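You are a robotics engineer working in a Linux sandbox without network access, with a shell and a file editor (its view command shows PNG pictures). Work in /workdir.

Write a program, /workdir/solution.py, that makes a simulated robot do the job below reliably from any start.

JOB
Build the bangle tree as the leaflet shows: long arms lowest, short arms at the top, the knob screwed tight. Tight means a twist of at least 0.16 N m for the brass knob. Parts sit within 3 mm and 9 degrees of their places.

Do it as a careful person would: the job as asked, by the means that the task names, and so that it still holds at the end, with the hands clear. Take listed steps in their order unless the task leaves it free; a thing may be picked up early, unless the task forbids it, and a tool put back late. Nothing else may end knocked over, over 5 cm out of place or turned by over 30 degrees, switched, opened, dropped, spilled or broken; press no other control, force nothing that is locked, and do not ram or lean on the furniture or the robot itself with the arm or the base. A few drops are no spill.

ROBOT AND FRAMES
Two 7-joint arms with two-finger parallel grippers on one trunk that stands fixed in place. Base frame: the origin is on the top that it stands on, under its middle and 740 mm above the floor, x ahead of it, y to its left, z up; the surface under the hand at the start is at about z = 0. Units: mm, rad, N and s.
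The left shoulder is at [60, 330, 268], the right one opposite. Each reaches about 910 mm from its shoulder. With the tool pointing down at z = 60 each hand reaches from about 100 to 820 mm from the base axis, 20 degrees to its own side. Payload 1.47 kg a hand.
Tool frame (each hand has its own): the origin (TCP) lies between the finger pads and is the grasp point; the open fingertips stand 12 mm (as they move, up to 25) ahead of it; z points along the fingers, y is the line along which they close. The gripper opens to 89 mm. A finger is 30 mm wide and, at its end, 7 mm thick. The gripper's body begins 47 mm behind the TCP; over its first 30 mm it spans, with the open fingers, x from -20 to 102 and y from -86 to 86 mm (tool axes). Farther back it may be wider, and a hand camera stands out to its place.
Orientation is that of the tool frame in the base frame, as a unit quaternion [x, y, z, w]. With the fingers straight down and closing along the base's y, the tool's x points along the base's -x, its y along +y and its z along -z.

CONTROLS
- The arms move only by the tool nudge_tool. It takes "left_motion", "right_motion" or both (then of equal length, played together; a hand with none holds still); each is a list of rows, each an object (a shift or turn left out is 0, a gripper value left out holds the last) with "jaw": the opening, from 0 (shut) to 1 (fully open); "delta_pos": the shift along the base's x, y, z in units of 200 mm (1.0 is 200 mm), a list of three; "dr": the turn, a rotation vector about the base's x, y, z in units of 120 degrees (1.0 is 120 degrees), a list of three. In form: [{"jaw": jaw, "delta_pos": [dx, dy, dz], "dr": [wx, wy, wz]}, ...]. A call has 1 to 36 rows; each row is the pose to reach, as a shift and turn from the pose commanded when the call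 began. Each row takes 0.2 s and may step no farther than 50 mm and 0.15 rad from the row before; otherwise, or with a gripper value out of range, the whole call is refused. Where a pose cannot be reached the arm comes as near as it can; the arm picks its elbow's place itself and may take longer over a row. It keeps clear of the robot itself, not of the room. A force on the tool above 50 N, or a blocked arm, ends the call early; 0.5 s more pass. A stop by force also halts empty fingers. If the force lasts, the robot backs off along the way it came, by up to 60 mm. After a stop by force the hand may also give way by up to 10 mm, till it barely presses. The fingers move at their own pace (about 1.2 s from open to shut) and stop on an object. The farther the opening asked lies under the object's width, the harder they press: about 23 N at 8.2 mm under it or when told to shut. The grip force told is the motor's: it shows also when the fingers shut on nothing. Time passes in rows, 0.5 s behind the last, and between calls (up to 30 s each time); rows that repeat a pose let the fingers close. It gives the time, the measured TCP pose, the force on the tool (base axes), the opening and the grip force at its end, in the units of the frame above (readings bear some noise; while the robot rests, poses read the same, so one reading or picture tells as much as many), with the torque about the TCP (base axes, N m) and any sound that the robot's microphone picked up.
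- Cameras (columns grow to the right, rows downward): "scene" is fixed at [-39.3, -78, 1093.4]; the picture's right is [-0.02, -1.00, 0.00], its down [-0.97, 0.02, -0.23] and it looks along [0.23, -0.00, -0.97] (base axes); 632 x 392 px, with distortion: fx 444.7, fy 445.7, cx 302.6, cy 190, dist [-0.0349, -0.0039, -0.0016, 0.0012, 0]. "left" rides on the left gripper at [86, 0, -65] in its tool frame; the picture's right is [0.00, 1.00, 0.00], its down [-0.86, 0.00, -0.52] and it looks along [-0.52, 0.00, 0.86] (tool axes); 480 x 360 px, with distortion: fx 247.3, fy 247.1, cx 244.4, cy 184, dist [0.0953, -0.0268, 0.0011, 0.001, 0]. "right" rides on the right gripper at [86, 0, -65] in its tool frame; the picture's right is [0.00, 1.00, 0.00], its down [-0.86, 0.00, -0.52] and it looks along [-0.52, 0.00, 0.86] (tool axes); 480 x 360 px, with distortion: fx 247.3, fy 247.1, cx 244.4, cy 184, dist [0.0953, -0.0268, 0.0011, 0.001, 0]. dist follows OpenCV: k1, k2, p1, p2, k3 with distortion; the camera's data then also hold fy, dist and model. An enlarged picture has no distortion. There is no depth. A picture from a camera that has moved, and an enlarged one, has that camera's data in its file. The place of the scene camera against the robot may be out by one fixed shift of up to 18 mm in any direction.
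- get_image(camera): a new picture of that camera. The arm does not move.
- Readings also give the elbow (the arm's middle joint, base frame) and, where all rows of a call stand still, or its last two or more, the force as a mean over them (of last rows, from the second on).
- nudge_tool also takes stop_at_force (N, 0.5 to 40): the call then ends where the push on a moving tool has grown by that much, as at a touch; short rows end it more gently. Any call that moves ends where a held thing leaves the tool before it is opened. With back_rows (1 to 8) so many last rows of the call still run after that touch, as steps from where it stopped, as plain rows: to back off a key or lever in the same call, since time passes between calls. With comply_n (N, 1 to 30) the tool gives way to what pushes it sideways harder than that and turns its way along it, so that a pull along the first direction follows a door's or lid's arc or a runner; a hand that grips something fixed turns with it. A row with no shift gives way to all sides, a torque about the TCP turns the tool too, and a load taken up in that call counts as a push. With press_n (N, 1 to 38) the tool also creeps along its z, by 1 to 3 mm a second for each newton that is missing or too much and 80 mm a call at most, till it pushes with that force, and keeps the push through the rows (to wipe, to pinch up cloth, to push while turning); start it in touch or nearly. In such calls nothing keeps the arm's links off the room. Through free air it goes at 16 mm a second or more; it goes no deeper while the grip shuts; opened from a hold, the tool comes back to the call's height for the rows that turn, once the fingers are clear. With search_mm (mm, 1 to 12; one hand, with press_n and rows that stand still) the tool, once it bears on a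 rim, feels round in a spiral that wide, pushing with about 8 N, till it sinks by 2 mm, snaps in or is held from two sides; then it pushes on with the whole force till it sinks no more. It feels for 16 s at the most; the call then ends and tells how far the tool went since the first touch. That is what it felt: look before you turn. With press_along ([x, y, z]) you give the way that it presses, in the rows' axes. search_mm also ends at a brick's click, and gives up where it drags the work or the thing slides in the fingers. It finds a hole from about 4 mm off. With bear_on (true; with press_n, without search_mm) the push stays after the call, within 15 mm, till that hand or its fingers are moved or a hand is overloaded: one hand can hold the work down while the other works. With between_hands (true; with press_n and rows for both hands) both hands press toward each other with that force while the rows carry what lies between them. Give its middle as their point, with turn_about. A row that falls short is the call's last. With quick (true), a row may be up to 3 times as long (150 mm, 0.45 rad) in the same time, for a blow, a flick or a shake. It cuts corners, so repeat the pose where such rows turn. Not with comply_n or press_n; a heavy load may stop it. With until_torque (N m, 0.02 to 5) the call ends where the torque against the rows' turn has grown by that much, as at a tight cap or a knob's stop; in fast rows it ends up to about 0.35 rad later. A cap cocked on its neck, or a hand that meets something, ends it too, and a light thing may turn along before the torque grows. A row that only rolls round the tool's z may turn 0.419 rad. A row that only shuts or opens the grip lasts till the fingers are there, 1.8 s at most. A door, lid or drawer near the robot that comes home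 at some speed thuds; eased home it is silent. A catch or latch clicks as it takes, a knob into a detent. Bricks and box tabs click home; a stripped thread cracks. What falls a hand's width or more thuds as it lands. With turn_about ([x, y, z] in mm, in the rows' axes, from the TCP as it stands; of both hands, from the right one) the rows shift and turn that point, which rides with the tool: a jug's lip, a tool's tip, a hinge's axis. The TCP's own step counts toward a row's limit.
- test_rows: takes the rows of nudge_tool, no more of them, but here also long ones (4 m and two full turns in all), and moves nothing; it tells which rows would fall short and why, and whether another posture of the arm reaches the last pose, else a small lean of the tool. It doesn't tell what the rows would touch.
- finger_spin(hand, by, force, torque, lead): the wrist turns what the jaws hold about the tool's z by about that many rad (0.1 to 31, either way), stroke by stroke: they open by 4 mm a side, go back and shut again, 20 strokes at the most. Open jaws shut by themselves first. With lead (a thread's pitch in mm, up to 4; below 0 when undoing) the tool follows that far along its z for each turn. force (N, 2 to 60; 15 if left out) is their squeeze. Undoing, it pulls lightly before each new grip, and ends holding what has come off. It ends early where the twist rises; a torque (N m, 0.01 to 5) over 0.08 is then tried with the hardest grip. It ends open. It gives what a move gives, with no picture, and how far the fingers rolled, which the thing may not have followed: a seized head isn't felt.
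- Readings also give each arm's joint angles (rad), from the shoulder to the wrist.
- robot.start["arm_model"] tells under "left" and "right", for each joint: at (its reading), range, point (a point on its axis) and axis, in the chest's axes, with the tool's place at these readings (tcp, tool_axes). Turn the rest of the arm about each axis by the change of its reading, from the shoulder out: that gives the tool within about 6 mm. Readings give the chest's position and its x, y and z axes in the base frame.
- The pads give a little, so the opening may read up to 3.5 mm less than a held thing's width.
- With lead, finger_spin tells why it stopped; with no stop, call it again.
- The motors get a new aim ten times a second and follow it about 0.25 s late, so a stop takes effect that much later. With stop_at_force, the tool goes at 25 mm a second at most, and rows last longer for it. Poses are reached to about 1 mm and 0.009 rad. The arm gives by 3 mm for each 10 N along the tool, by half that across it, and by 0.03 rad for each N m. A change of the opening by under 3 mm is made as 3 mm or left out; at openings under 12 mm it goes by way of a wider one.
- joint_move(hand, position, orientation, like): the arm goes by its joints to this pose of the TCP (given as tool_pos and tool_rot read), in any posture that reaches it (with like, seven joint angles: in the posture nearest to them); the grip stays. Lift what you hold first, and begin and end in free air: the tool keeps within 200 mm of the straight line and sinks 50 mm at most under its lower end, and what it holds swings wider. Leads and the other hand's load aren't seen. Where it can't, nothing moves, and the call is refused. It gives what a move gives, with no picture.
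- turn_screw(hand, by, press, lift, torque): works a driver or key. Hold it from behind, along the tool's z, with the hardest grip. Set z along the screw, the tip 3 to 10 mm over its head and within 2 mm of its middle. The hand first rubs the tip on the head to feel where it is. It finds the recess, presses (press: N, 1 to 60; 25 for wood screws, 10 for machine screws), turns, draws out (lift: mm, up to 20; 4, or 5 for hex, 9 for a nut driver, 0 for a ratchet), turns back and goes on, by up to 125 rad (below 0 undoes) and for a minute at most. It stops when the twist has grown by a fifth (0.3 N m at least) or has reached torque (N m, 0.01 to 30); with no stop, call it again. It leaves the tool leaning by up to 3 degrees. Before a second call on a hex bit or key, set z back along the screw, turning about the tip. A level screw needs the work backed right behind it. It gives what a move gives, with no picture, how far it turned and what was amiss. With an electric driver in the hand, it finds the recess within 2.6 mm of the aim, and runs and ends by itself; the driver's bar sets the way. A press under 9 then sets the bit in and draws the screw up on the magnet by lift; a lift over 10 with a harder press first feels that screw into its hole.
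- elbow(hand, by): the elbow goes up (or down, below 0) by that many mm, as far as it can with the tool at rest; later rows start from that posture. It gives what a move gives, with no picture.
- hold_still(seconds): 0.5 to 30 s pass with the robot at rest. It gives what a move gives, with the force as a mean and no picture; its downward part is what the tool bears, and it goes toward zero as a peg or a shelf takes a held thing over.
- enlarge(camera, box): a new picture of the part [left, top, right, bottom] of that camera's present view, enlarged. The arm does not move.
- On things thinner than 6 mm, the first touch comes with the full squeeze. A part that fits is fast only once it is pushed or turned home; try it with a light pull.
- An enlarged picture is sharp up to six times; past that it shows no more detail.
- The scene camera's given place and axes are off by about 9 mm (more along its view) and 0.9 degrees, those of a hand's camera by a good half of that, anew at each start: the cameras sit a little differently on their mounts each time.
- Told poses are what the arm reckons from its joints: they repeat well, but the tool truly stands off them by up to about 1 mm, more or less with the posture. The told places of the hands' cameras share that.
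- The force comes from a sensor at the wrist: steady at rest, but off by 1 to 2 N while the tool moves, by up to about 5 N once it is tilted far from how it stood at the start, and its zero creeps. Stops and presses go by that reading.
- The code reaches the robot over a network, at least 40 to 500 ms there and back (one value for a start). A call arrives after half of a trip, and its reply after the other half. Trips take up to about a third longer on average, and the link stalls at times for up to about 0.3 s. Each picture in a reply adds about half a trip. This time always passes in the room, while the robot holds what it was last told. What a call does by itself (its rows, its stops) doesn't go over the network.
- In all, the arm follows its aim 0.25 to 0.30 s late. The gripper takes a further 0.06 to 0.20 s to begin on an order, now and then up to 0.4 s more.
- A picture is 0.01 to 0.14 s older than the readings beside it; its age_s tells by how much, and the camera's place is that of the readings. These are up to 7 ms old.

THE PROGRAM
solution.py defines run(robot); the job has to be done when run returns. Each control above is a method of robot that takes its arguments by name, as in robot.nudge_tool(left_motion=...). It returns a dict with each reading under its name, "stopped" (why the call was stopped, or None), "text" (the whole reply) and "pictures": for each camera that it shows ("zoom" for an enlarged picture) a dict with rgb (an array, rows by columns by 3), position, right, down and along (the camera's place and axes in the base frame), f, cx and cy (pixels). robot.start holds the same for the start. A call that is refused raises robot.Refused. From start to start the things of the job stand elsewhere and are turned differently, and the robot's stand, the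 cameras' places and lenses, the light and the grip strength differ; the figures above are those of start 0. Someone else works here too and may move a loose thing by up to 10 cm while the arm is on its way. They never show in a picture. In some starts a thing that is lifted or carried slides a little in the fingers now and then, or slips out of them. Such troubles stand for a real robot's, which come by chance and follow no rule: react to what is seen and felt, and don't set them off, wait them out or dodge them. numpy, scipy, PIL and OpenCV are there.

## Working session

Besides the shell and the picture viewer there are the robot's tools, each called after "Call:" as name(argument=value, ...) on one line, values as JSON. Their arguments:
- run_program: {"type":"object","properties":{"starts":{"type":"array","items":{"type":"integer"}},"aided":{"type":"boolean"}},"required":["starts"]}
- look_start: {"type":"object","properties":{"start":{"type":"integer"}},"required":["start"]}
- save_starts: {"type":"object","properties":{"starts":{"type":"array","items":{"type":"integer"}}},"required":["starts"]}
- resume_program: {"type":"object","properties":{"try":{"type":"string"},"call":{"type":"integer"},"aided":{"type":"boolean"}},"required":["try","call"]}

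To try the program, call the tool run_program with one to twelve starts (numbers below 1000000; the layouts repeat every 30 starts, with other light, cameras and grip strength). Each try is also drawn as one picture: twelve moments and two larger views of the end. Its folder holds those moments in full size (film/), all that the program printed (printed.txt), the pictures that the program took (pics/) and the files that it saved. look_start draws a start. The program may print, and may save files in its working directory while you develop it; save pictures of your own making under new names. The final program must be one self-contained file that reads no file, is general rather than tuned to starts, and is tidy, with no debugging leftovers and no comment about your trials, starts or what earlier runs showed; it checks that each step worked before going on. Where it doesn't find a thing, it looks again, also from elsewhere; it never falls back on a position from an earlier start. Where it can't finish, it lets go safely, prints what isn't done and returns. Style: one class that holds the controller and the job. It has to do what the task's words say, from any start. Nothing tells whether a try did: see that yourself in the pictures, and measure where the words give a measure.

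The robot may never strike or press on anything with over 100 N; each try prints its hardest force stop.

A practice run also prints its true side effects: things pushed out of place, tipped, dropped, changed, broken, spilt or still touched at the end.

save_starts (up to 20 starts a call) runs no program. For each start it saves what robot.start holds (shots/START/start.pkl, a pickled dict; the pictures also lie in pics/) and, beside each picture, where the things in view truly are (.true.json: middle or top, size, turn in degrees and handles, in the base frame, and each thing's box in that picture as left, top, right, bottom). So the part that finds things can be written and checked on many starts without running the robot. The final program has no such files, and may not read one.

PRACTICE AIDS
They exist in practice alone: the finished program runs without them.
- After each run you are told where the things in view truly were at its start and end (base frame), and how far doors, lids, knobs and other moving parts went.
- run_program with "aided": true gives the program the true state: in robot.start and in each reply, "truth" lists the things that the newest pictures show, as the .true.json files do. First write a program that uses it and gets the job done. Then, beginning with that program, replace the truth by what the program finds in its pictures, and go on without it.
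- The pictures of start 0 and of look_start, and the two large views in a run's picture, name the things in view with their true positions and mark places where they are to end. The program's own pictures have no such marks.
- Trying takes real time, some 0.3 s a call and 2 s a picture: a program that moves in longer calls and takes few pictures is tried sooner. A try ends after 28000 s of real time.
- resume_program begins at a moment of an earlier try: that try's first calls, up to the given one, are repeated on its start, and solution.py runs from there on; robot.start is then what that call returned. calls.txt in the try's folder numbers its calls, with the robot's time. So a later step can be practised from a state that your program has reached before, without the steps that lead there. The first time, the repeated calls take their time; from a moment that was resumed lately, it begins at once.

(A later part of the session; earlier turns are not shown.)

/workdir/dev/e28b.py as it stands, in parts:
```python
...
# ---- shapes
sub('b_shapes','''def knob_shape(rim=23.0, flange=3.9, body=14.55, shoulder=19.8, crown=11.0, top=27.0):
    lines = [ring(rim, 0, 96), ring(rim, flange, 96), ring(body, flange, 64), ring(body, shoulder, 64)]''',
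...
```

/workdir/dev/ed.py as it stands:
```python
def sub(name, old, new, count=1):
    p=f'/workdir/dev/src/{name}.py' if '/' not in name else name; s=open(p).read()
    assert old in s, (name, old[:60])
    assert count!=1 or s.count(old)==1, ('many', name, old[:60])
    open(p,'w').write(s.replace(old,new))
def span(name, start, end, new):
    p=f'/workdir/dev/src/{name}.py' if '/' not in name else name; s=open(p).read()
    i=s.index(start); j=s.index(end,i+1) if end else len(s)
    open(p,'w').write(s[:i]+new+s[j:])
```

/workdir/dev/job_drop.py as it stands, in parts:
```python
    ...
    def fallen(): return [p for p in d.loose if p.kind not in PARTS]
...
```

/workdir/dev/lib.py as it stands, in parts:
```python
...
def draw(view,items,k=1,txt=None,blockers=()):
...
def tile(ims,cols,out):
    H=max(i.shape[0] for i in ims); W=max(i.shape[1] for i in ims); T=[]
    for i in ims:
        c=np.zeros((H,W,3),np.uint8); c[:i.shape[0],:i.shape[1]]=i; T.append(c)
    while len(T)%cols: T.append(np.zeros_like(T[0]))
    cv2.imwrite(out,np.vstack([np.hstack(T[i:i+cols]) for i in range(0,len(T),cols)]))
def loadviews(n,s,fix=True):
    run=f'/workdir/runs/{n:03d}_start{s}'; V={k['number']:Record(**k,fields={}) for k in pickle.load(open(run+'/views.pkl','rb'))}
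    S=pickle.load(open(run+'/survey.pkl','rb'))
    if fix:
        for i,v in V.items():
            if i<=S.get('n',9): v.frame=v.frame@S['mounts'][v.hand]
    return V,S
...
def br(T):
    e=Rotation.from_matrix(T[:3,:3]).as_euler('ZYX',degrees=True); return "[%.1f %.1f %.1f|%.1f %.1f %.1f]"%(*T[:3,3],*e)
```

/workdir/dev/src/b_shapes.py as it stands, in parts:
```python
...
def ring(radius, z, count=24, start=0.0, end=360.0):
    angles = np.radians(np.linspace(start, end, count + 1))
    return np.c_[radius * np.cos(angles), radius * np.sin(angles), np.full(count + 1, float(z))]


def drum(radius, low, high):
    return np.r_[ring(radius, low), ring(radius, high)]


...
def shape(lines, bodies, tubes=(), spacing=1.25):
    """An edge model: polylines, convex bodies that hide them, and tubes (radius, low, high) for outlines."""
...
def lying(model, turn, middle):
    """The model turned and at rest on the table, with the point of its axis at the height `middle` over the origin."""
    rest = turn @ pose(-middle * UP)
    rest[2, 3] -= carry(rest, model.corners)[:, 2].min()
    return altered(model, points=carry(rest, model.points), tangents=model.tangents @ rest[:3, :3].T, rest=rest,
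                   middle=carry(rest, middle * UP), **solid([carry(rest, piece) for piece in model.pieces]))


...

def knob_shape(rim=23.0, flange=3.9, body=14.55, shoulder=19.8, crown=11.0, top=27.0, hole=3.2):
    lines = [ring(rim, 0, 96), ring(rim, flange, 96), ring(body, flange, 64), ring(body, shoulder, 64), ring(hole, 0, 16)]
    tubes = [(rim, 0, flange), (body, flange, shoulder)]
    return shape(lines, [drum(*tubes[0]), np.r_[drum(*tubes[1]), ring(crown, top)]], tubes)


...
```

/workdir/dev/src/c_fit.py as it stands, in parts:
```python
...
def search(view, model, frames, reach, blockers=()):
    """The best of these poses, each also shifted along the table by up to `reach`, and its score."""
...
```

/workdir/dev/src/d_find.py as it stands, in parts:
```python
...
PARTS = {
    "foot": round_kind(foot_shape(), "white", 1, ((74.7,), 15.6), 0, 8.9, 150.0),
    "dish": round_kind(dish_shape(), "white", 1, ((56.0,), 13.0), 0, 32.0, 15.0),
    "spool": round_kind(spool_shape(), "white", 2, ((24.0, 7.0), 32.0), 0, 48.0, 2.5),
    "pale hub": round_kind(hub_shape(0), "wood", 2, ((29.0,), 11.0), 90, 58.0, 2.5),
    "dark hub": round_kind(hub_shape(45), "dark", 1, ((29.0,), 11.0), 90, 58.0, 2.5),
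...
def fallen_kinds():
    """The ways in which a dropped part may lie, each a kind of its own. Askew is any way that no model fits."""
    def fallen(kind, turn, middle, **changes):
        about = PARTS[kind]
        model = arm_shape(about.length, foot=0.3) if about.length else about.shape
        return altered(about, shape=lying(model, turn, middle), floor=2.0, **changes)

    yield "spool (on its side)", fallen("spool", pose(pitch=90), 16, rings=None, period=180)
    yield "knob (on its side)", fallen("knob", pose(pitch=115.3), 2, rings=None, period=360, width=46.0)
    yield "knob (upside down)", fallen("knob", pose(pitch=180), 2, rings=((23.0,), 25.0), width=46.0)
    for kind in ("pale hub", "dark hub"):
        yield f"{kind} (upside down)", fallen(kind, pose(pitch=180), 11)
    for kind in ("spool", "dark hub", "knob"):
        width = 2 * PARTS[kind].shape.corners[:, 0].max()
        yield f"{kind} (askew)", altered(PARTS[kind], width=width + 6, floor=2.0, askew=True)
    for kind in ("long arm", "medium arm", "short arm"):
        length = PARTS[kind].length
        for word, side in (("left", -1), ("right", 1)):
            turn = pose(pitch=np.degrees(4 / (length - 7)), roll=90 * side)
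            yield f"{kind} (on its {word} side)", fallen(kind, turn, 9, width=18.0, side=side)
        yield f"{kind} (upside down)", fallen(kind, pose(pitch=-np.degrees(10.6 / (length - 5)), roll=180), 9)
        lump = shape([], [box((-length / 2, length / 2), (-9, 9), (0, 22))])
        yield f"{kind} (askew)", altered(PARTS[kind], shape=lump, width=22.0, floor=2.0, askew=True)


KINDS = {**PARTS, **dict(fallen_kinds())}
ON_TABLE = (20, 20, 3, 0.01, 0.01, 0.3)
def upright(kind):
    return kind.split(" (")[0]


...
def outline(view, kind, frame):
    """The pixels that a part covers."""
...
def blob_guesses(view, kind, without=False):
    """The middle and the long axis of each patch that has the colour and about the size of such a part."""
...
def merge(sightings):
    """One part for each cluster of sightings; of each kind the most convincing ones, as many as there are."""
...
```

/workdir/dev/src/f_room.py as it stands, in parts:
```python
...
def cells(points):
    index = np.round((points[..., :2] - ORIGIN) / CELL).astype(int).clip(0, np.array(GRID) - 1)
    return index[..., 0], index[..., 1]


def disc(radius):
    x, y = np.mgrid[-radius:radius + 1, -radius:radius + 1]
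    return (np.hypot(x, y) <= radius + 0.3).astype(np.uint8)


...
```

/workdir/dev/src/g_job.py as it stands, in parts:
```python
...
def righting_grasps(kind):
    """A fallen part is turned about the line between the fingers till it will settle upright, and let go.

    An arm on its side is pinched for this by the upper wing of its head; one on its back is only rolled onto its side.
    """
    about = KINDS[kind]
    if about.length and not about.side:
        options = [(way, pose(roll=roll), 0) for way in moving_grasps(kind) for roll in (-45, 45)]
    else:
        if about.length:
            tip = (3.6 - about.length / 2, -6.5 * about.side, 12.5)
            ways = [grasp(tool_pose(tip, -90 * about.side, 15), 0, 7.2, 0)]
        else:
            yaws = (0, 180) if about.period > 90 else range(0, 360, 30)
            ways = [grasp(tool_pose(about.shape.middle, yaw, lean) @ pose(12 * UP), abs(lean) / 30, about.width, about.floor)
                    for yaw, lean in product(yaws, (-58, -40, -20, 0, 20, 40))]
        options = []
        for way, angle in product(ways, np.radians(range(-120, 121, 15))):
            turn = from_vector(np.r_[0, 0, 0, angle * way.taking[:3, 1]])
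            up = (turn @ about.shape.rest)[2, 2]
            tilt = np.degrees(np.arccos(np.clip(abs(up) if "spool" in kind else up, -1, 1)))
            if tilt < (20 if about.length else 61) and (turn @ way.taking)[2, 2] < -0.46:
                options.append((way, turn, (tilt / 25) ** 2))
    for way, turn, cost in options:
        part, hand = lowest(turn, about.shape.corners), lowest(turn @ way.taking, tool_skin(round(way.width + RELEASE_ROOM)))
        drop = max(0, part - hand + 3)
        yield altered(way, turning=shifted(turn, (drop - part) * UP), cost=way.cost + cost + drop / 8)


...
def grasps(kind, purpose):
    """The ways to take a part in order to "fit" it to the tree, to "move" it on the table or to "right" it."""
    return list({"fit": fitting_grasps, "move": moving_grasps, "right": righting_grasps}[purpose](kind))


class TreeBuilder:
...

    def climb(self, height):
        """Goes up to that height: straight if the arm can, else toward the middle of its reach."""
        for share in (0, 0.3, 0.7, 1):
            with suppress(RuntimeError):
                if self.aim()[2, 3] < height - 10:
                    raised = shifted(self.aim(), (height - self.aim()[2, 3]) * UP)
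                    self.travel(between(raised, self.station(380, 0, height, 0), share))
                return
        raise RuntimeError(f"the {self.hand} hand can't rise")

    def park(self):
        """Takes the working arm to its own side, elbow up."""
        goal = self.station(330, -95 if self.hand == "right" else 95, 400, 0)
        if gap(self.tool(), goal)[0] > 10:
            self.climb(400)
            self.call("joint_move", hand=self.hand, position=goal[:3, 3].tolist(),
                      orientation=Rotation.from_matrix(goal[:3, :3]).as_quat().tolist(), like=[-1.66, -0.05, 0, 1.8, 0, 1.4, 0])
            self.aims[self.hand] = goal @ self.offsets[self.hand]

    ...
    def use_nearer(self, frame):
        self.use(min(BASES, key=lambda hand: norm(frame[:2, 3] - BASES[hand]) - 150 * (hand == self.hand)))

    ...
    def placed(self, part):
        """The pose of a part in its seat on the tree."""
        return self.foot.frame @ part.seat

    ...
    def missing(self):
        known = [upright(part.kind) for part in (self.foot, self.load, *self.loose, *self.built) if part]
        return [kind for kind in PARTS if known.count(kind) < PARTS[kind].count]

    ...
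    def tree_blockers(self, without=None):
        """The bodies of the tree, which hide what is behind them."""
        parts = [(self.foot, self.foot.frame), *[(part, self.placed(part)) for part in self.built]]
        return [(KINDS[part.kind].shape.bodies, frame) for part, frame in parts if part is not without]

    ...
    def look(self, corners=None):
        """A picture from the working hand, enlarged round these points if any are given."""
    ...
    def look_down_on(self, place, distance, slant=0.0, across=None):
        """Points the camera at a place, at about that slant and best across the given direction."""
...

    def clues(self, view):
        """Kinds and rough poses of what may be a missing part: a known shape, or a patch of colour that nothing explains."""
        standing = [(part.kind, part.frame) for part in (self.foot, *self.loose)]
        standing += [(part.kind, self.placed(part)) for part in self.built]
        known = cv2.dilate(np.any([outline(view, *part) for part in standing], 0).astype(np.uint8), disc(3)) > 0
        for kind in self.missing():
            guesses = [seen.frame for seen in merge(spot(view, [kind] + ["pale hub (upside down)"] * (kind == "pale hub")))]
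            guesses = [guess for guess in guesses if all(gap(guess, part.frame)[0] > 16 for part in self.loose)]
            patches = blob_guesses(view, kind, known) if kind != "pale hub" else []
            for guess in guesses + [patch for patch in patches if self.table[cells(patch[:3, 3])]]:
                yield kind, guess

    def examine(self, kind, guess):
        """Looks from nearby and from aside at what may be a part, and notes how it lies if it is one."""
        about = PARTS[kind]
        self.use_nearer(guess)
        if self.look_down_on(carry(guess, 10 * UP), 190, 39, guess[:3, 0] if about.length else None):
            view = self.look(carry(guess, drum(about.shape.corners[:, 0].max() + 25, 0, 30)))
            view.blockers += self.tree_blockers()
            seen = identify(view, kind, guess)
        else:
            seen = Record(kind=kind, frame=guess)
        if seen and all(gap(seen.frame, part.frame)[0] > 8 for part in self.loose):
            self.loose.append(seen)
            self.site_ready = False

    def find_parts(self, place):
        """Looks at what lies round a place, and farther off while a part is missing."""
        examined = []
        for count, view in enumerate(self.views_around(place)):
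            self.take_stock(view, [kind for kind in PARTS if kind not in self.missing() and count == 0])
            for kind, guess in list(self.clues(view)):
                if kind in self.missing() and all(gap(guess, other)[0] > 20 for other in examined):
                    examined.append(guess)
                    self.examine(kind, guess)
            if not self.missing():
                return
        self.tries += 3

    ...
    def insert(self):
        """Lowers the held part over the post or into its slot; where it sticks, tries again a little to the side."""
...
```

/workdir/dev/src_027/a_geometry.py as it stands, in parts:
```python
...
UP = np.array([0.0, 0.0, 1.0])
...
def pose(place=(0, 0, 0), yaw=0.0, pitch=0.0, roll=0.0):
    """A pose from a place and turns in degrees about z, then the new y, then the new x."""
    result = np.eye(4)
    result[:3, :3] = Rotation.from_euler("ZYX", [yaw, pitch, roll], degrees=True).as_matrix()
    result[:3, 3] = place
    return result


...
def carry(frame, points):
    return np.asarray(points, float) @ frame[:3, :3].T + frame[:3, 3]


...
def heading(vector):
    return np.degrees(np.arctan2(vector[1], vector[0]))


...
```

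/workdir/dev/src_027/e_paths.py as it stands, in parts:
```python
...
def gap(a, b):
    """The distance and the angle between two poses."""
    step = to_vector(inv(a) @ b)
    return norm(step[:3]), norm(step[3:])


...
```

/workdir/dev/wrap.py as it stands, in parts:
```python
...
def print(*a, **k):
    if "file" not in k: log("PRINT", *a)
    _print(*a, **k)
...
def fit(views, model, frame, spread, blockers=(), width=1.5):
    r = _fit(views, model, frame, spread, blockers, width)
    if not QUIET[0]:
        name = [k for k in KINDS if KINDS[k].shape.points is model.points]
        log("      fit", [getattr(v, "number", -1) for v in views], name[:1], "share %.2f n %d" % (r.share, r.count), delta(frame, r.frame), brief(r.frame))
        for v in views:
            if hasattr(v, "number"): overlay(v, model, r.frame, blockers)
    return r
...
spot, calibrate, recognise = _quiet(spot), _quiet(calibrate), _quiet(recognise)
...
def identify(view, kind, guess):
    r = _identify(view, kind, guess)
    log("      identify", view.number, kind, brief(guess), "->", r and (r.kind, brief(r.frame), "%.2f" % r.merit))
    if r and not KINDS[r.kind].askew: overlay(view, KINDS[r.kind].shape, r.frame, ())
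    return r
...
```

```bash
cd /workdir; cat dev/t28.py; cat dev/lib.py; cat dev/wrap.py; cat dev/mk.sh dev/s.sh dev/l.sh dev/v.py; ls runs | tail -20
```

```text
from lib import *
rows={(r['s'],r['n']):r for r in pickle.load(open('pregrasp.pkl','rb'))}
views=[Record(**r['view'],fields={}) for k,r in rows.items() if k[0]==28 and r['kind']=='knob' and k[1]>=152]
m=knob_shape()
T=pose((477.5,-148.5,1),138)@KINDS['knob (on its side)'].shape.rest
for w in (3,2,1): 
    r=fit(views,m,T,(5,5,5,.1,.1,.001),width=w); T=r.frame
print(r.share,T[:3,3],np.degrees(np.arccos(T[2,2])),heading(T[:3,2]), carry(T,m.corners)[:,2].min())
for v in views:
    r=fit([v],m,T,(2,2,2,.05,.05,.001),width=1.5); print(v.number,'%.2f'%r.share,'%.1f'%np.degrees(np.arccos(r.frame[2,2])),end=' | ')
tile([draw(v,[(m,T)]) for v in views[::2][:6]],3,'/workdir/pics/a.png')
import glob,pickle,json,sys,time
sys.path.insert(0,'/workdir/dev')
for _f in sorted(glob.glob('/workdir/dev/src/*.py')): exec(compile(open(_f).read(),_f,'exec'))
np.set_printoptions(precision=2,suppress=True,linewidth=170)
def camT(p):
    T=np.eye(4); M=np.c_[p['right'],p['down'],p['along']]; u,_,v=np.linalg.svd(M); T[:3,:3]=u@v; T[:3,3]=p['position']; return T
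def mkview(p,X=np.eye(4)):
    return Record(rgb=p['rgb'],f=p['f'],centre=np.array([p['cx'],p['cy']]),frame=camT(p)@X,told=camT(p),fields={},blockers=[])
def toolT(p,q):
    T=np.eye(4); T[:3,:3]=Rotation.from_quat(q).as_matrix(); T[:3,3]=p; return T
def draw(view,items,k=1,txt=None,blockers=()):
    im=cv2.resize(np.ascontiguousarray(view.rgb[:,:,::-1]),None,fx=k,fy=k,interpolation=cv2.INTER_CUBIC)
    for model,T in items:
        P,N=visible_edges(view,model,T,blockers)
        if not len(P): continue
        uv,z=project(view,P); o,w=edge_offsets(view,P,N,1.0)
        for u,oo,ww in zip(uv,o,w):
            c=(0,255,0) if ww>0.2 and abs(oo)<max(1,0.2*view.f/z.mean()) else (0,0,255)
            cv2.circle(im,tuple(int(round(((x+0.5)*k-0.5)*16)) for x in u),16,c,-1,cv2.LINE_AA,4)
    if txt: cv2.putText(im,txt,(4,16),0,0.5,(0,255,255),1,cv2.LINE_AA)
    return im
def tile(ims,cols,out):
    H=max(i.shape[0] for i in ims); W=max(i.shape[1] for i in ims); T=[]
    for i in ims:
        c=np.zeros((H,W,3),np.uint8); c[:i.shape[0],:i.shape[1]]=i; T.append(c)
    while len(T)%cols: T.append(np.zeros_like(T[0]))
    cv2.imwrite(out,np.vstack([np.hstack(T[i:i+cols]) for i in range(0,len(T),cols)]))
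def loadviews(n,s,fix=True):
    run=f'/workdir/runs/{n:03d}_start{s}'; V={k['number']:Record(**k,fields={}) for k in pickle.load(open(run+'/views.pkl','rb'))}
    S=pickle.load(open(run+'/survey.pkl','rb'))
    if fix:
        for i,v in V.items():
            if i<=S.get('n',9): v.frame=v.frame@S['mounts'][v.hand]
    return V,S
def offline(n,s):
    S=pickle.load(open(f'/workdir/runs/{n:03d}_start{s}/survey.pkl','rb'))
    b=TreeBuilder(Record(start={'pictures':{'left':None,'right':None}})); b.hand='right'
    b.room=S['room'].astype(np.float32); b.room[b.room==330]=0; b.room=np.maximum(b.room,stamp(ROBOT)); b.table=S['table']; P=[Record(kind=k,frame=f) for k,f in S['parts']]; b.foot=P[0]; b.loose=P[1:]
    return b
def showmap(H,table,parts):
    im=cv2.applyColorMap((np.sqrt(H/300).clip(0,1)*255).astype(np.uint8),cv2.COLORMAP_JET); im[H==0]=90; im[(table>0)&(H==0)]=255
    S=stamp([carry(p.frame,c) for p in parts for c in KINDS[p.kind].shape.pieces]); im[S>0]=(0,0,0)
    return np.ascontiguousarray(im[::-1,::-1][60:500,150:950])
import gzip
def loadstate(n,s,c):
    b=TreeBuilder.__new__(TreeBuilder); vars(b).update(pickle.load(gzip.open(f'/workdir/runs/{n:03d}_start{s}/states/{c}.pkl','rb')))
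    b.room=b.room.astype(np.float32); b.reserved=b.reserved.astype(np.float32); return b
def br(T):
    e=Rotation.from_matrix(T[:3,:3]).as_euler('ZYX',degrees=True); return "[%.1f %.1f %.1f|%.1f %.1f %.1f]"%(*T[:3,3],*e)


# ======== practice wrapper
import gzip, pickle, time, traceback, os
np.set_printoptions(precision=2, suppress=True, linewidth=200)
LOG = open("log.txt", "w")
def log(*a):
    print(*a, file=LOG, flush=True)
_print = print
def print(*a, **k):
    if "file" not in k: log("PRINT", *a)
    _print(*a, **k)
def brief(T):
    e = Rotation.from_matrix(T[:3, :3]).as_euler("ZYX", degrees=True)
    return "[%.1f %.1f %.1f|%.1f %.1f %.1f]" % (*T[:3, 3], *e)
def delta(a, b):
    v = to_vector(inv(a) @ b); return "(%.2f %.2f %.2f|%.2f %.2f %.2f)" % (*v[:3], *np.degrees(v[3:]))
def overlay(view, model, T, blockers):
    if not hasattr(view, "im"): view.im = np.ascontiguousarray(view.rgb[:, :, ::-1]).copy()
    P, N = visible_edges(view, model, T, blockers)
    if len(P) < 2: return
    uv, z = project(view, P); o, w = edge_offsets(view, P, N, 1.0)
    for u, oo, ww in zip(uv, o, w):
        c = (0, 255, 0) if ww > 0.2 and abs(oo) < max(1, 0.2 * view.f / z.mean()) else (0, 0, 255)
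        cv2.circle(view.im, tuple(int(round(x * 16)) for x in u), 12, c, -1, cv2.LINE_AA, 4)
    cv2.imwrite("v%03d.jpg" % view.number, view.im)
_fit = fit
QUIET = [0]
def fit(views, model, frame, spread, blockers=(), width=1.5):
    r = _fit(views, model, frame, spread, blockers, width)
    if not QUIET[0]:
        name = [k for k in KINDS if KINDS[k].shape.points is model.points]
        log("      fit", [getattr(v, "number", -1) for v in views], name[:1], "share %.2f n %d" % (r.share, r.count), delta(frame, r.frame), brief(r.frame))
        for v in views:
            if hasattr(v, "number"): overlay(v, model, r.frame, blockers)
    return r
def _quiet(f):
    def g(*a, **k):
        QUIET[0] += 1
        try: return f(*a, **k)
        finally: QUIET[0] -= 1
    return g
spot, calibrate, recognise = _quiet(spot), _quiet(calibrate), _quiet(recognise)
_votes, _identify, _overlap = end_votes, identify, overlap
def end_votes(view, *a):
    r = _votes(view, *a); log("      votes", view.number, r); return r
def overlap(view, kind, frame):
    r = _overlap(view, kind, frame); log("      lie", kind, "%.2f" % r, brief(frame)); return r
def identify(view, kind, guess):
    r = _identify(view, kind, guess)
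    log("      identify", view.number, kind, brief(guess), "->", r and (r.kind, brief(r.frame), "%.2f" % r.merit))
    if r and not KINDS[r.kind].askew: overlay(view, KINDS[r.kind].shape, r.frame, ())
    return r
class Dev(TreeBuilder):
    shots = 0; calls = 0
    def call(self, control, **a):
        super().call(control, **a); r = self.reply; h = self.hand
        if control == "hold_still": return
        n = len(a.get(h + "_motion", []))
        extra = "|".join(l for l in r["text"].split("\n") if l and not l.startswith(("left_", "right_", "chest", "time_s", "left joints", "right joints"))).split("; the commanded pose")[0]
        log("    t%.1f" % r["time_s"], h[0], control[:5], n, brief(self.tool()), "F", np.round(r[h + "_contact_force"], 1), "M %.2f" % (np.array(r[h + "_moment"]) @ self.tool()[:3, 1]), "o", r[h + "_opening"], "j3 %.1f j7 %.1f e %.0f" % (r[h + "_joint angles"][2], r[h + "_joint angles"][6], r[h + "_elbow"][2]), extra[:300])
    def play(self, poses, **o):
        ok = super().play(poses, **o)
        g = self.tool()[:3, 3] - poses[-1][:3, 3]
        if 0: log("        off", g, "%.2f deg" % np.degrees(gap(self.tool(), poses[-1])[1]))
        return ok
    def look(self, corners=None):
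        v = super().look(corners); self.shots += 1; v.number = self.shots
        self.kept.append({k: getattr(v, k) for k in ("rgb", "f", "centre", "frame", "hand", "blockers", "number", "tool")})
        return v
    kept = []
    def reaches(self, poses):
        ok = super().reaches(poses)
        if not ok: log("    not in reach", self.hand[0], len(poses), brief(poses[-1]), " ".join(self.robot.last["text"].split())[:330])
        return ok
    def choose(self, plans, *a):
        p = super().choose(plans, *a)
        if p: log("  plan", p.part.kind, p.hand, p.purpose, "cost %.1f" % p.cost, "take", brief(p.part.frame @ p.taking), "give", brief(p.goal @ p.holding))
        return p
    def choose_site(self):
        s = super().choose_site(); log("  site", brief(s), "from", brief(self.foot.frame)); return s
    def advance(self):
        save_state(self); log("STEP", len(self.built), TREE[len(self.built)][0] if self.site_ready else "-", "t", self.reply["time_s"], "call", self.robot.n); return super().advance()
    def survey(self):
        t = time.process_time(); super().survey()
        log("survey cpu %.0f" % (time.process_time() - t), {h: to_vector(m) * [1, 1, 1, 57.3, 57.3, 57.3] for h, m in self.mounts.items()})
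        for p in (self.foot, *self.loose): log("  ", p.kind, brief(p.frame), "%.2f" % p.merit)
        if self.missing(): print("missing", self.missing())
        pickle.dump(dict(room=self.room.astype(np.float16), table=self.table, parts=[(p.kind, p.frame) for p in (self.foot, *self.loose)], mounts=self.mounts, n=self.shots - 2), open("survey.pkl", "wb"))
class Proxy:
    def __init__(self, robot): self.r = robot; self.n = 0; self.wall = {}; self.start = robot.start; self.Refused = robot.Refused
    def __getattr__(self, name):
        def f(**k):
            t = time.time(); self.n += 1
            try:
                self.last = getattr(self.r, name)(**k); return self.last
            finally:
                w = self.wall.setdefault(name, [0, 0.0]); w[0] += 1; w[1] = round(w[1] + time.time() - t, 1)
        return f
def save_state(d):
    os.makedirs("states", exist_ok=True)
    S = {k: v for k, v in vars(d).items() if k not in ("robot", "kept", "insist")}
    S["room"] = d.room.astype(np.float16); S["reserved"] = d.reserved.astype(np.float16); S["lenses"] = {h: {**l, "rgb": np.zeros(l["rgb"].shape[:2] + (0,))} for h, l in d.lenses.items()}; S["reply"] = {k: v for k, v in d.reply.items() if k != "pictures"}
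    pickle.dump(S, gzip.open("states/%d.pkl" % d.robot.n, "wb", 1))
RESUME = None
def run(robot):
    robot = Proxy(robot)
    if RESUME:
        d = Dev.__new__(Dev); vars(d).update(pickle.load(gzip.open("/workdir/runs/%s/states/%d.pkl" % RESUME, "rb")))
        d.robot = robot; d.room = d.room.astype(np.float32); d.reserved = d.reserved.astype(np.float32); robot.n = RESUME[1]
    else:
        d = Dev(robot)
    t = time.time()
    try:
        JOB(d)
    except Exception:
        log(traceback.format_exc()[-700:]); print(traceback.format_exc().strip().split("\n")[-1][:200])
    pickle.dump(d.kept, open("views.pkl", "wb"))
    log("wall", round(time.time() - t), "cpu", round(time.process_time()), robot.wall)
def JOB(d):
    d.build()
#!/bin/bash
cd /workdir; cat dev/src/*.py > solution.py
if [ "$1" != final ]; then cat dev/wrap.py >> solution.py; [ -n "$1" ] && cat "$1" >> solution.py; fi
python3 -c "import ast;ast.parse(open('/workdir/solution.py').read())"
#!/bin/bash
# s.sh run start : one line per step
f=$(printf "/workdir/runs/%03d_start%s/log.txt" $1 $2)
awk '/^STEP/{if(l)print l; l=$0; nr=0; sub(/^STEP /,"",l); sub(/ call /," c",l)} /^  plan/{s=$0; sub(/ take.*/,"",s); sub(/^  plan /,"",s); gsub(/cost /,"",s); l=l" |"s} /not in reach/{nr++; if(nr%5==1) l=l" ?"} /STOP|stopped in row/{l=l" s"} /^PRINT/{s=$0; sub(/PRINT (Setback: )?/,"",s); l=l" !!"s} END{print l}' $f | cut -c1-${W:-170}
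#!/bin/bash
# l.sh run start [from-pattern] [lines]
f=$(printf "/workdir/runs/%03d_start%s/log.txt" $1 $2)
grep -v "^        off" $f | sed -n "/${3:-^STEP}/,\$p" | sed 's/ \+/ /g; s/stopped in row/STOP/; s/([a-z]* hand): the force on the tool changed.*//; s/-0\.0\b/0/g; s/\b0\.0\b/0/g; s/0\.00/0/g; s/nudge //' | cut -c1-${W:-175} | head -${4:-100}
import sys,cv2,glob,os,numpy as np
run=glob.glob(f'/workdir/runs/{int(sys.argv[1]):03d}_start'+(sys.argv[2]))[0]
import pickle
ims=[]; K=None
for a in sys.argv[3:]:
    raw=a.endswith('r'); n=int(a.rstrip('r')); im=None if raw or not os.path.exists(f"{run}/v{n:03d}.jpg") else cv2.imread(f'{run}/v{n:03d}.jpg')
    if im is None:
        K=K or {k['number']:k for k in pickle.load(open(run+'/views.pkl','rb'))}; im=np.ascontiguousarray(K[n]['rgb'][:,:,::-1])
    cv2.putText(im,a,(4,16),0,0.6,(0,255,255),2); ims.append(im)
cols=3 if len(ims)>4 or len(ims)==3 else 2
cols=min(cols,len(ims))
while len(ims)%cols: ims.append(ims[0]*0)
cv2.imwrite('/workdir/pics/a.png',np.vstack([np.hstack(ims[i:i+cols]) for i in range(0,len(ims),cols)]))
025_start29
025_start3
025_start9
026_start9
027_start1
027_start16
027_start18
027_start19
027_start2
027_start28
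027_start29
027_start3
027_start4
027_start5
027_start6
027_start9
028_start0
028_start18
028_start2
028_start5
```

```bash
cd /workdir; grep -n -i "knob" runs/028_start5/log.txt | head -60; ls runs/028_start5; cat dev/job_drop.py
```

```text
32:   knob [408.8 -218.3 0.0|0.0 0.0 0.0] 2.05
222:STEP drop knob 0 -60 0 60
227:  plan knob right fit cost 0.0 take [408.8 -218.3 30.0|30.0 0.0 180.0] give [300.0 80.0 30.0|30.0 0.0 180.0]
230:      fit [47] ['knob'] share 0.87 n 196 (0.21 0.01 0.58|-0.02 -0.00 0.00) [408.1 -218.7 0.1|0.0 -0.0 -0.0]
231:      fit [47] ['knob'] share 0.87 n 197 (-0.77 -0.48 -1.38|-0.02 -0.00 0.00) [408.1 -218.7 0.1|0.0 -0.0 -0.0]
242:      identify 49 knob [285.4 50.8 0.0|-0.0 0.0 0.0] -> ('knob (askew)', '[285.4 50.8 0.0|-0.0 0.0 0.0]', '0.00')
243:PRINT drop knob 0 -60 0 60 -> [('knob (askew)', 32)] 
244:STEP right knob (askew)
245:  plan knob (askew) right move cost 2.3 take [285.4 50.8 23.1|90.0 0.0 180.0] give [300.0 80.0 23.1|-0.0 0.0 180.0]
257:      lie knob (on its side) 0.92 [299.2 77.3 0.7|-126.6 -3.8 0.1]
258:      identify 51 knob [299.3 80.6 0.0|-0.0 0.0 0.0] -> ('knob (on its side)', '[299.2 77.3 0.0|-126.6 0.0 0.0]', '0.49')
259:PRINT    move -> [('knob (on its side)', 2)] 
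260:STEP right knob (on its side)
265:  plan knob (on its side) left right cost 12.1 take [297.2 74.6 30.8|53.4 -20.0 180.0] give [464.7 363.6 28.9|8.4 40.0 180.0]
268:      fit [52] ['knob (on its side)'] share 0.29 n 55 (0.03 -0.03 0.12|-0.00 0.00 -0.14) [305.1 82.8 -0.4|-130.8 0.0 -0.0]
269:      fit [52] ['knob (on its side)'] share 0.25 n 46 (-0.10 0.07 0.32|0.00 0.00 1.72) [305.3 83.3 1.8|-128.9 0.0 0.0]
270:PRINT Setback: the knob (on its side) isn't where it was
279:      identify 57 knob [298.9 79.4 0.0|-0.0 0.0 0.0] -> ('knob (askew)', '[298.9 79.4 0.0|-0.0 0.0 0.0]', '0.00')
280:STEP right knob (askew)
281:  plan knob (askew) left move cost 3.0 take [298.9 79.4 23.1|-0.0 0.0 180.0] give [300.0 80.0 23.1|-0.0 0.0 180.0]
293:      identify 59 knob [300.8 79.7 0.0|0.0 0.0 0.0] -> ('knob (askew)', '[300.8 79.7 0.0|0.0 0.0 0.0]', '0.00')
294:PRINT    move -> [('knob (askew)', 0)] 
295:STEP right knob (askew)
296:  plan knob (askew) left move cost 3.0 take [300.8 79.7 23.1|0.0 0.0 180.0] give [300.0 80.0 23.1|0.0 0.0 180.0]
308:      identify 61 knob [299.8 80.0 0.0|0.0 0.0 0.0] -> ('knob (askew)', '[299.8 80.0 0.0|0.0 0.0 0.0]', '0.00')
309:PRINT    move -> [('knob (askew)', 0)] 
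calls.txt
film
film.png
log.txt
pics
printed.txt
solution.py
states
survey.pkl
v015.jpg
v016.jpg
v017.jpg
v018.jpg
v019.jpg
v021.jpg
v022.jpg
v023.jpg
v024.jpg
v025.jpg
v027.jpg
v028.jpg
v029.jpg
v031.jpg
v032.jpg
v034.jpg
v035.jpg
v037.jpg
v038.jpg
v039.jpg
v041.jpg
v042.jpg
v044.jpg
v045.jpg
v047.jpg
v051.jpg
v052.jpg
v053.jpg
v054.jpg
v055.jpg
v062.jpg
v064.jpg
v065.jpg
v067.jpg
v068.jpg
v070.jpg
views.pkl
def truth(d, name, place):
    T = d.truths
    near = sorted([t for t in T if np.hypot(*(np.array(t.get("middle", t.get("top", [0, 0, 0]))[:2]) - place[:2])) < 150 and name.split()[-1] in t["name"]], key=lambda t: np.hypot(*(np.array(t.get("middle", t.get("top"))[:2]) - place[:2])))
    return [{k: v for k, v in t.items() if k not in ("box", "handles")} for t in near[:1]]
def JOB(d):
    rng = np.random.default_rng(int(abs(d.robot.start["left_tool_pos"][0]) * 10))
    d.truths = []
    enlarge = d.robot.r.enlarge
    def attempt(f):
        try: return f()
        except RuntimeError as e:
            print("Setback:", e)
            try: d.recover()
            except RuntimeError as e: print("Setback:", e)
    attempt(d.advance)
    def fallen(): return [p for p in d.loose if p.kind not in PARTS]
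    def drop(name, lean0, lean1, roll, height):
        log("STEP drop", name, lean0, lean1, roll, height)
        parts = sorted([p for p in d.loose if p.kind == name], key=lambda p: abs(base_distance(p.frame[:2, 3]) - 420) + 200 * rng.random())
        for part in parts[:2]:
            spots = [s for s in d.spots(part) if 330 < base_distance(s[:2, 3]) < 520]
            def lean(T): return -np.degrees(np.arcsin(T[2, 0]))
            plans = [p for p in d.plans(part, spots, "move" if lean0 < -30 else "fit") if abs(lean(p.taking) - lean0) < 11]
            if lean0 < -30:
                ways = [w for w in grasps(name, "move") if abs(lean(w.taking) - lean0) < 11]; grasps_ = grasps(name, "move"); saved = grasps_[:]; grasps_[:] = ways
                plans = d.plans(part, spots, "move"); grasps_[:] = saved
            def over(p):
                g = p.goal @ p.holding
                return pose(p.goal[:3, 3] + (height + 30) * UP, tool_yaw(g), roll=roll) @ tool_pose((0, 0, 0), 0, lean1)
            for p in plans: p.cost += d.effort(p.hand, over(p))
            plan = d.choose([p for p in plans if p.cost < 60])
            if plan: break
        if not plan: return print("no plan", name)
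        if not d.take(plan):
            return drop(name, lean0, lean1, roll, height)
        d.rise(60); d.travel(over(plan)); d.set_jaws(d.opening() + 25); d.load = None
        d.call("hold_still", seconds=2); place = d.tool()[:3, 3]
        before = {id(p) for p in d.loose}; keep = list(d.loose)
        d.empty_hand(); d.find_parts(place)
        new = [p for p in d.loose if id(p) not in before]
        print("drop", name, lean0, lean1, roll, height, "->", [(p.kind, int(norm(p.frame[:2, 3] - place[:2]))) for p in new], "missing" * bool(d.missing()))
    def right():
        part = fallen()[0]; log("STEP right", part.kind); kind = part.kind
        plan = d.choose(d.detours(part, 0))
        if not plan: raise RuntimeError("no plan")
        if d.take(plan):
            before = {id(p) for p in d.loose}; keep = list(d.loose)
            d.set_down(plan.goal)
            print("  ", plan.purpose, "->", [(p.kind, int(norm(p.frame[:2, 3] - plan.goal[:2, 3]))) for p in d.loose if id(p) not in before], "missing" * bool(d.missing()))
    arms = ["long arm", "medium arm", "short arm"]; rng.shuffle(arms)
    tests = [(arms[0], 0, 0, 0, 120), (arms[1], 12, 12, 0, 200), (arms[2], -30, 55, 30, 90), (arms[0], 0, 0, 55, 70),
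             ("spool", 32, -50, 0, 15), ("knob", 0, -60, 0, 60), (str(rng.choice(["pale hub", "dark hub"])), 40, -62, 0, 60), ("spool", 15, 15, 0, 150), ("pale hub", 15, 15, 0, 150)]
    for test in tests:
        attempt(lambda: drop(*test))
        for _ in range(4):
            if fallen(): attempt(right)
        for p in fallen(): d.forget(p); d.built_dummy = 1; d.loose.append(altered(p, kind=upright(p.kind)))
```

```bash
cd /workdir/dev; cat > t29.py <<'E'
from lib import *
V,S=loadviews(28,5)
m=knob_shape()
for grp,pl in (([52,57],(299,79)),([59],(300.8,79.7)),([61],(299.8,80)),([49],(285.4,50.8)),([51],(299.3,80.6))):
    views=[V[i] for i in grp]
    best=[]
    for pitch in range(100,181,5):
        mod=lying(m,pose(pitch=pitch),2)
        fr,sc=search(views[-1],mod,[pose((*pl,0),y) for y in range(0,360,6)],16)
        r=fit(views,mod,fr,ON_TABLE,width=2.5)
        best.append((r.share*sc,pitch,r.share,sc,r.frame,mod))
    best.sort(key=lambda b:-b[0])
    print(grp,[(b[1],'%.2f %.2f'%b[2:4]) for b in best[:4]])
    b=best[0]; T=b[4]@b[5].rest
    for w in (2,1):
        r=fit(views,m,T,(5,5,5,.1,.1,.001),width=w); T=r.frame
    print('   ',r.share,T[:3,3],np.degrees(np.arccos(T[2,2])),heading(T[:3,2]), carry(T,m.corners)[:,2].min())
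    for v in views: v.T=T
tile([draw(V[i],[(m,V[i].T)],txt=str(i)) for i in (49,51,52,57,59,61)],3,'/workdir/pics/a.png')
E
python3 t29.py
```

```text
[52, 57] [(165, '0.52 0.80'), (170, '0.55 0.76'), (160, '0.53 0.66'), (175, '0.40 0.66')]
    0.5526315789473685 [299.1   79.47  27.07] 167.05726370844133 -72.02322666006319 -1.7109937802472253
[59] [(165, '0.92 0.80'), (170, '0.91 0.75'), (175, '0.45 0.65'), (160, '0.41 0.65')]
    0.9430051813471503 [300.11  81.2   26.14] 167.58072026768295 -72.99409333497313 -2.5921441858063865
[61] [(165, '0.92 0.80'), (170, '0.90 0.75'), (175, '0.44 0.66'), (160, '0.34 0.65')]
    0.9484536082474226 [299.44  81.48  26.1 ] 167.6308786896301 -72.14816971488563 -2.6344140314011497
[49] [(170, '0.91 0.79'), (165, '0.89 0.81'), (175, '0.90 0.68'), (160, '0.34 0.74')]
    0.9210526315789473 [285.43  49.9   26.75] 167.67876137468105 18.905784395179477 -1.9710384287871214
[51] [(170, '0.97 0.85'), (165, '0.97 0.84'), (160, '0.90 0.80'), (175, '0.82 0.83')]
    0.9757575757575757 [299.7   79.45  26.57] 167.21353004056877 -71.59137976398482 -2.1955807950734325
```

View /workdir/pics/a.png

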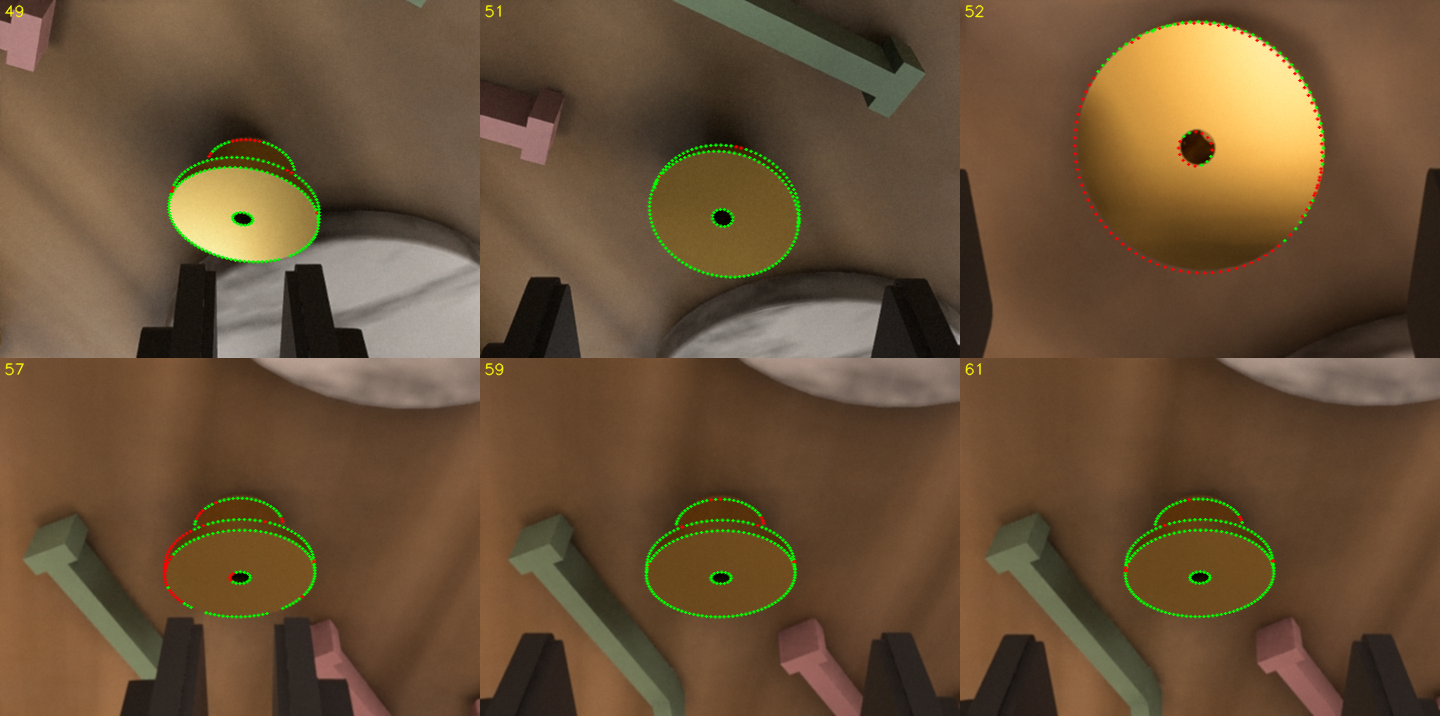

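```bash
cd /workdir/dev; cat > e30.py <<'E'
import sys; sys.path.insert(0,'/workdir/dev')
from ed import *
sub('b_shapes','crown=11.0, top=27.0, hole=3.2):','crown=11.0, brow=24.6, top=27.0, hole=3.2):')
sub('b_shapes','np.r_[drum(*tubes[1]), ring(crown, top)]]','np.r_[drum(*tubes[1]), ring(crown, brow), [top * UP]]]')
sub('d_find','fallen("knob", pose(pitch=180), 2, rings=((23.0,), 25.0), width=46.0)','fallen("knob", pose(pitch=167.5), 2, rings=None, period=360, width=46.0)')
span('g_job','    def clues(self, view):','    def find_parts(self, place):','''    def clues(self, view):
        """What may be a missing part: a known shape, or else, with no merit, a patch of colour that nothing explains."""
        standing = [(part.kind, part.frame) for part in (self.foot, *self.loose)]
        standing += [(part.kind, self.placed(part)) for part in self.built]
        known = cv2.dilate(np.any([outline(view, *part) for part in standing], 0).astype(np.uint8), disc(3)) > 0
        for kind in self.missing():
            shapes = merge(spot(view, [kind, f"{kind} (upside down)"] if "hub" in kind else [kind]))
            yield from (seen for seen in shapes if all(gap(seen.frame, part.frame)[0] > 16 for part in self.loose))
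            patches = blob_guesses(view, kind, known) if kind != "pale hub" else []
            yield from (Record(kind=kind, frame=patch, merit=0) for patch in patches if self.table[cells(patch[:3, 3])])

    def examine(self, clue):
        """Looks from nearby and from aside at what may be a part, and notes how it lies if it is one."""
        kind, seen = upright(clue.kind), clue if clue.merit else None
        about = PARTS[kind]
        self.use_nearer(clue.frame)
        if self.look_down_on(carry(clue.frame, 10 * UP), 190, 39, clue.frame[:3, 0] if about.length else None):
            view = self.look(carry(clue.frame, drum(about.shape.corners[:, 0].max() + 25, 0, 30)))
            view.blockers += self.tree_blockers()
            seen = identify(view, kind, clue.frame)
        if seen and all(gap(seen.frame, part.frame)[0] > 8 for part in self.loose):
            self.loose.append(seen)
            self.site_ready = False

''')
sub('g_job','''            for kind, guess in list(self.clues(view)):
                if kind in self.missing() and all(gap(guess, other)[0] > 20 for other in examined):
                    examined.append(guess)
                    self.examine(kind, guess)
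''','''            for clue in list(self.clues(view)):
                if upright(clue.kind) in self.missing() and all(gap(clue.frame, other)[0] > 20 for other in examined):
                    examined.append(clue.frame)
                    self.examine(clue)
''')
sub('g_job','''    def climb(self, height):
        """Goes up to that height: straight if the arm can, else toward the middle of its reach."""
        for share in (0, 0.3, 0.7, 1):
''','''    def climb(self, *heights):
        """Goes up to the first of these heights that it can: straight, or else toward the middle of its reach."""
        for height, share in product(heights, (0, 0.3, 0.7, 1)):
''')
sub('g_job','self.climb(400)','self.climb(400, 340, 280)')
E
python3 e30.py; cat ed.py; cat > t30.py <<'E'
from lib import *
V,S=loadviews(28,5)
for i,pl in ((49,(285.4,50.8)),(51,(299.3,80.6)),(57,(299,79)),(59,(300.8,79.7)),(61,(299.8,80))):
    r=identify(V[i],'knob',pose((*pl,0))); print(i,r.kind,br(r.frame),r.merit)
for k in KINDS:
    if k.startswith('knob (') and not KINDS[k].askew:
        print(k,[(br(w.taking),br(w.turning),round(w.cost,1)) for w in sorted(grasps(k,'right'),key=lambda w:w.cost)[:3]],len(grasps(k,'right')))
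print(grasps('knob','fit')[0].taking)
E
python3 t30.py
```

```text
def sub(name, old, new, count=1):
    p=f'/workdir/dev/src/{name}.py' if '/' not in name else name; s=open(p).read()
    assert old in s, (name, old[:60])
    assert count!=1 or s.count(old)==1, ('many', name, old[:60])
    open(p,'w').write(s.replace(old,new))
def span(name, start, end, new):
    p=f'/workdir/dev/src/{name}.py' if '/' not in name else name; s=open(p).read()
    i=s.index(start); j=s.index(end,i+1) if end else len(s)
    open(p,'w').write(s[:i]+new+s[j:])
49 knob (upside down) [285.8 50.0 0.0|19.2 0.0 0.0] 0.8077201660054291
51 knob (upside down) [299.9 79.0 0.0|-70.8 0.0 0.0] 0.9114495085507476
57 knob (upside down) [298.8 80.1 0.0|-72.6 0.0 0.0] 0.9039994950422329
59 knob (upside down) [300.2 80.8 0.0|-73.0 0.0 0.0] 0.9037447361603281
61 knob (upside down) [299.6 81.1 0.0|-72.0 0.0 0.0] 0.9024056708262572
knob (on its side) [('[6.3 0.0 29.1|0.0 40.0 180.0]', '[0.0 0.0 22.0|0.0 -90.0 0.0]', np.float64(3.6)), ('[3.3 0.0 30.8|0.0 20.0 180.0]', '[0.0 0.0 16.4|0.0 -75.0 -0.0]', np.float64(4.0)), ('[8.3 -0.0 26.8|180.0 -58.0 180.0]', '[0.0 0.0 20.6|-0.0 -90.0 0.0]', np.float64(4.1))] 17
knob (upside down) [('[8.3 -0.0 29.6|180.0 -58.0 180.0]', '[0.0 0.0 67.4|180.0 -60.0 -180.0]', np.float64(10.1))] 1
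[[ 1.    0.    0.    0.  ]
 [ 0.   -1.   -0.    0.  ]
 [ 0.    0.   -1.   30.03]
 [ 0.    0.    0.    1.  ]]<sys>:0: UserWarning: Gimbal lock detected. Setting third angle to zero since it is not possible to uniquely determine all angles.
```

```bash
cd /workdir/dev; cat > e31.py <<'E'
import sys; sys.path.insert(0,'/workdir/dev')
from ed import *
sub('g_job','''    An arm on its side is pinched for this by the upper wing of its head; one on its back is only rolled onto its side.
''','''    An arm on its side is pinched for this by the upper wing of its head. An arm or the knob upside down is only
    turned onto its side.
''')
sub('g_job','''        options = []
        for way, angle in product(ways, np.radians(range(-120, 121, 15))):''','''        wanted = 115 if kind == "knob (upside down)" else 0
        options = []
        for way, angle in product(ways, np.radians(range(-120, 121, 15))):''')
sub('g_job','''            tilt = np.degrees(np.arccos(np.clip(abs(up) if "spool" in kind else up, -1, 1)))
            if tilt < (20 if about.length else 61) and''','''            tilt = np.degrees(np.arccos(np.clip(abs(up) if "spool" in kind else up, -1, 1))) - wanted
            if abs(tilt) < (20 if about.length or wanted else 61) and''')
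E
python3 e31.py; python3 t30.py 2>&1 | tail -7; cd ..; dev/mk.sh
```

```text
61 knob (upside down) [299.6 81.1 0.0|-72.0 0.0 0.0] 0.9024056708262572
knob (on its side) [('[6.3 0.0 29.1|0.0 40.0 180.0]', '[0.0 0.0 22.0|0.0 -90.0 0.0]', np.float64(3.6)), ('[3.3 0.0 30.8|0.0 20.0 180.0]', '[0.0 0.0 16.4|0.0 -75.0 -0.0]', np.float64(4.0)), ('[8.3 -0.0 26.8|180.0 -58.0 180.0]', '[0.0 0.0 20.6|-0.0 -90.0 0.0]', np.float64(4.1))] 17
knob (upside down) [('[0.0 0.0 34.2|0.0 0.0 180.0]', '[0.0 0.0 10.3|0.0 -60.0 -0.0]', np.float64(0.1)), ('[0.0 0.0 34.2|0.0 0.0 180.0]', '[0.0 0.0 4.5|0.0 -45.0 -0.0]', np.float64(0.1)), ('[-0.0 -0.0 34.2|180.0 0.0 180.0]', '[0.0 0.0 4.5|-0.0 -45.0 -0.0]', np.float64(0.1))] 29
[[ 1.    0.    0.    0.  ]
 [ 0.   -1.   -0.    0.  ]
 [ 0.    0.   -1.   30.03]
 [ 0.    0.    0.    1.  ]]
```

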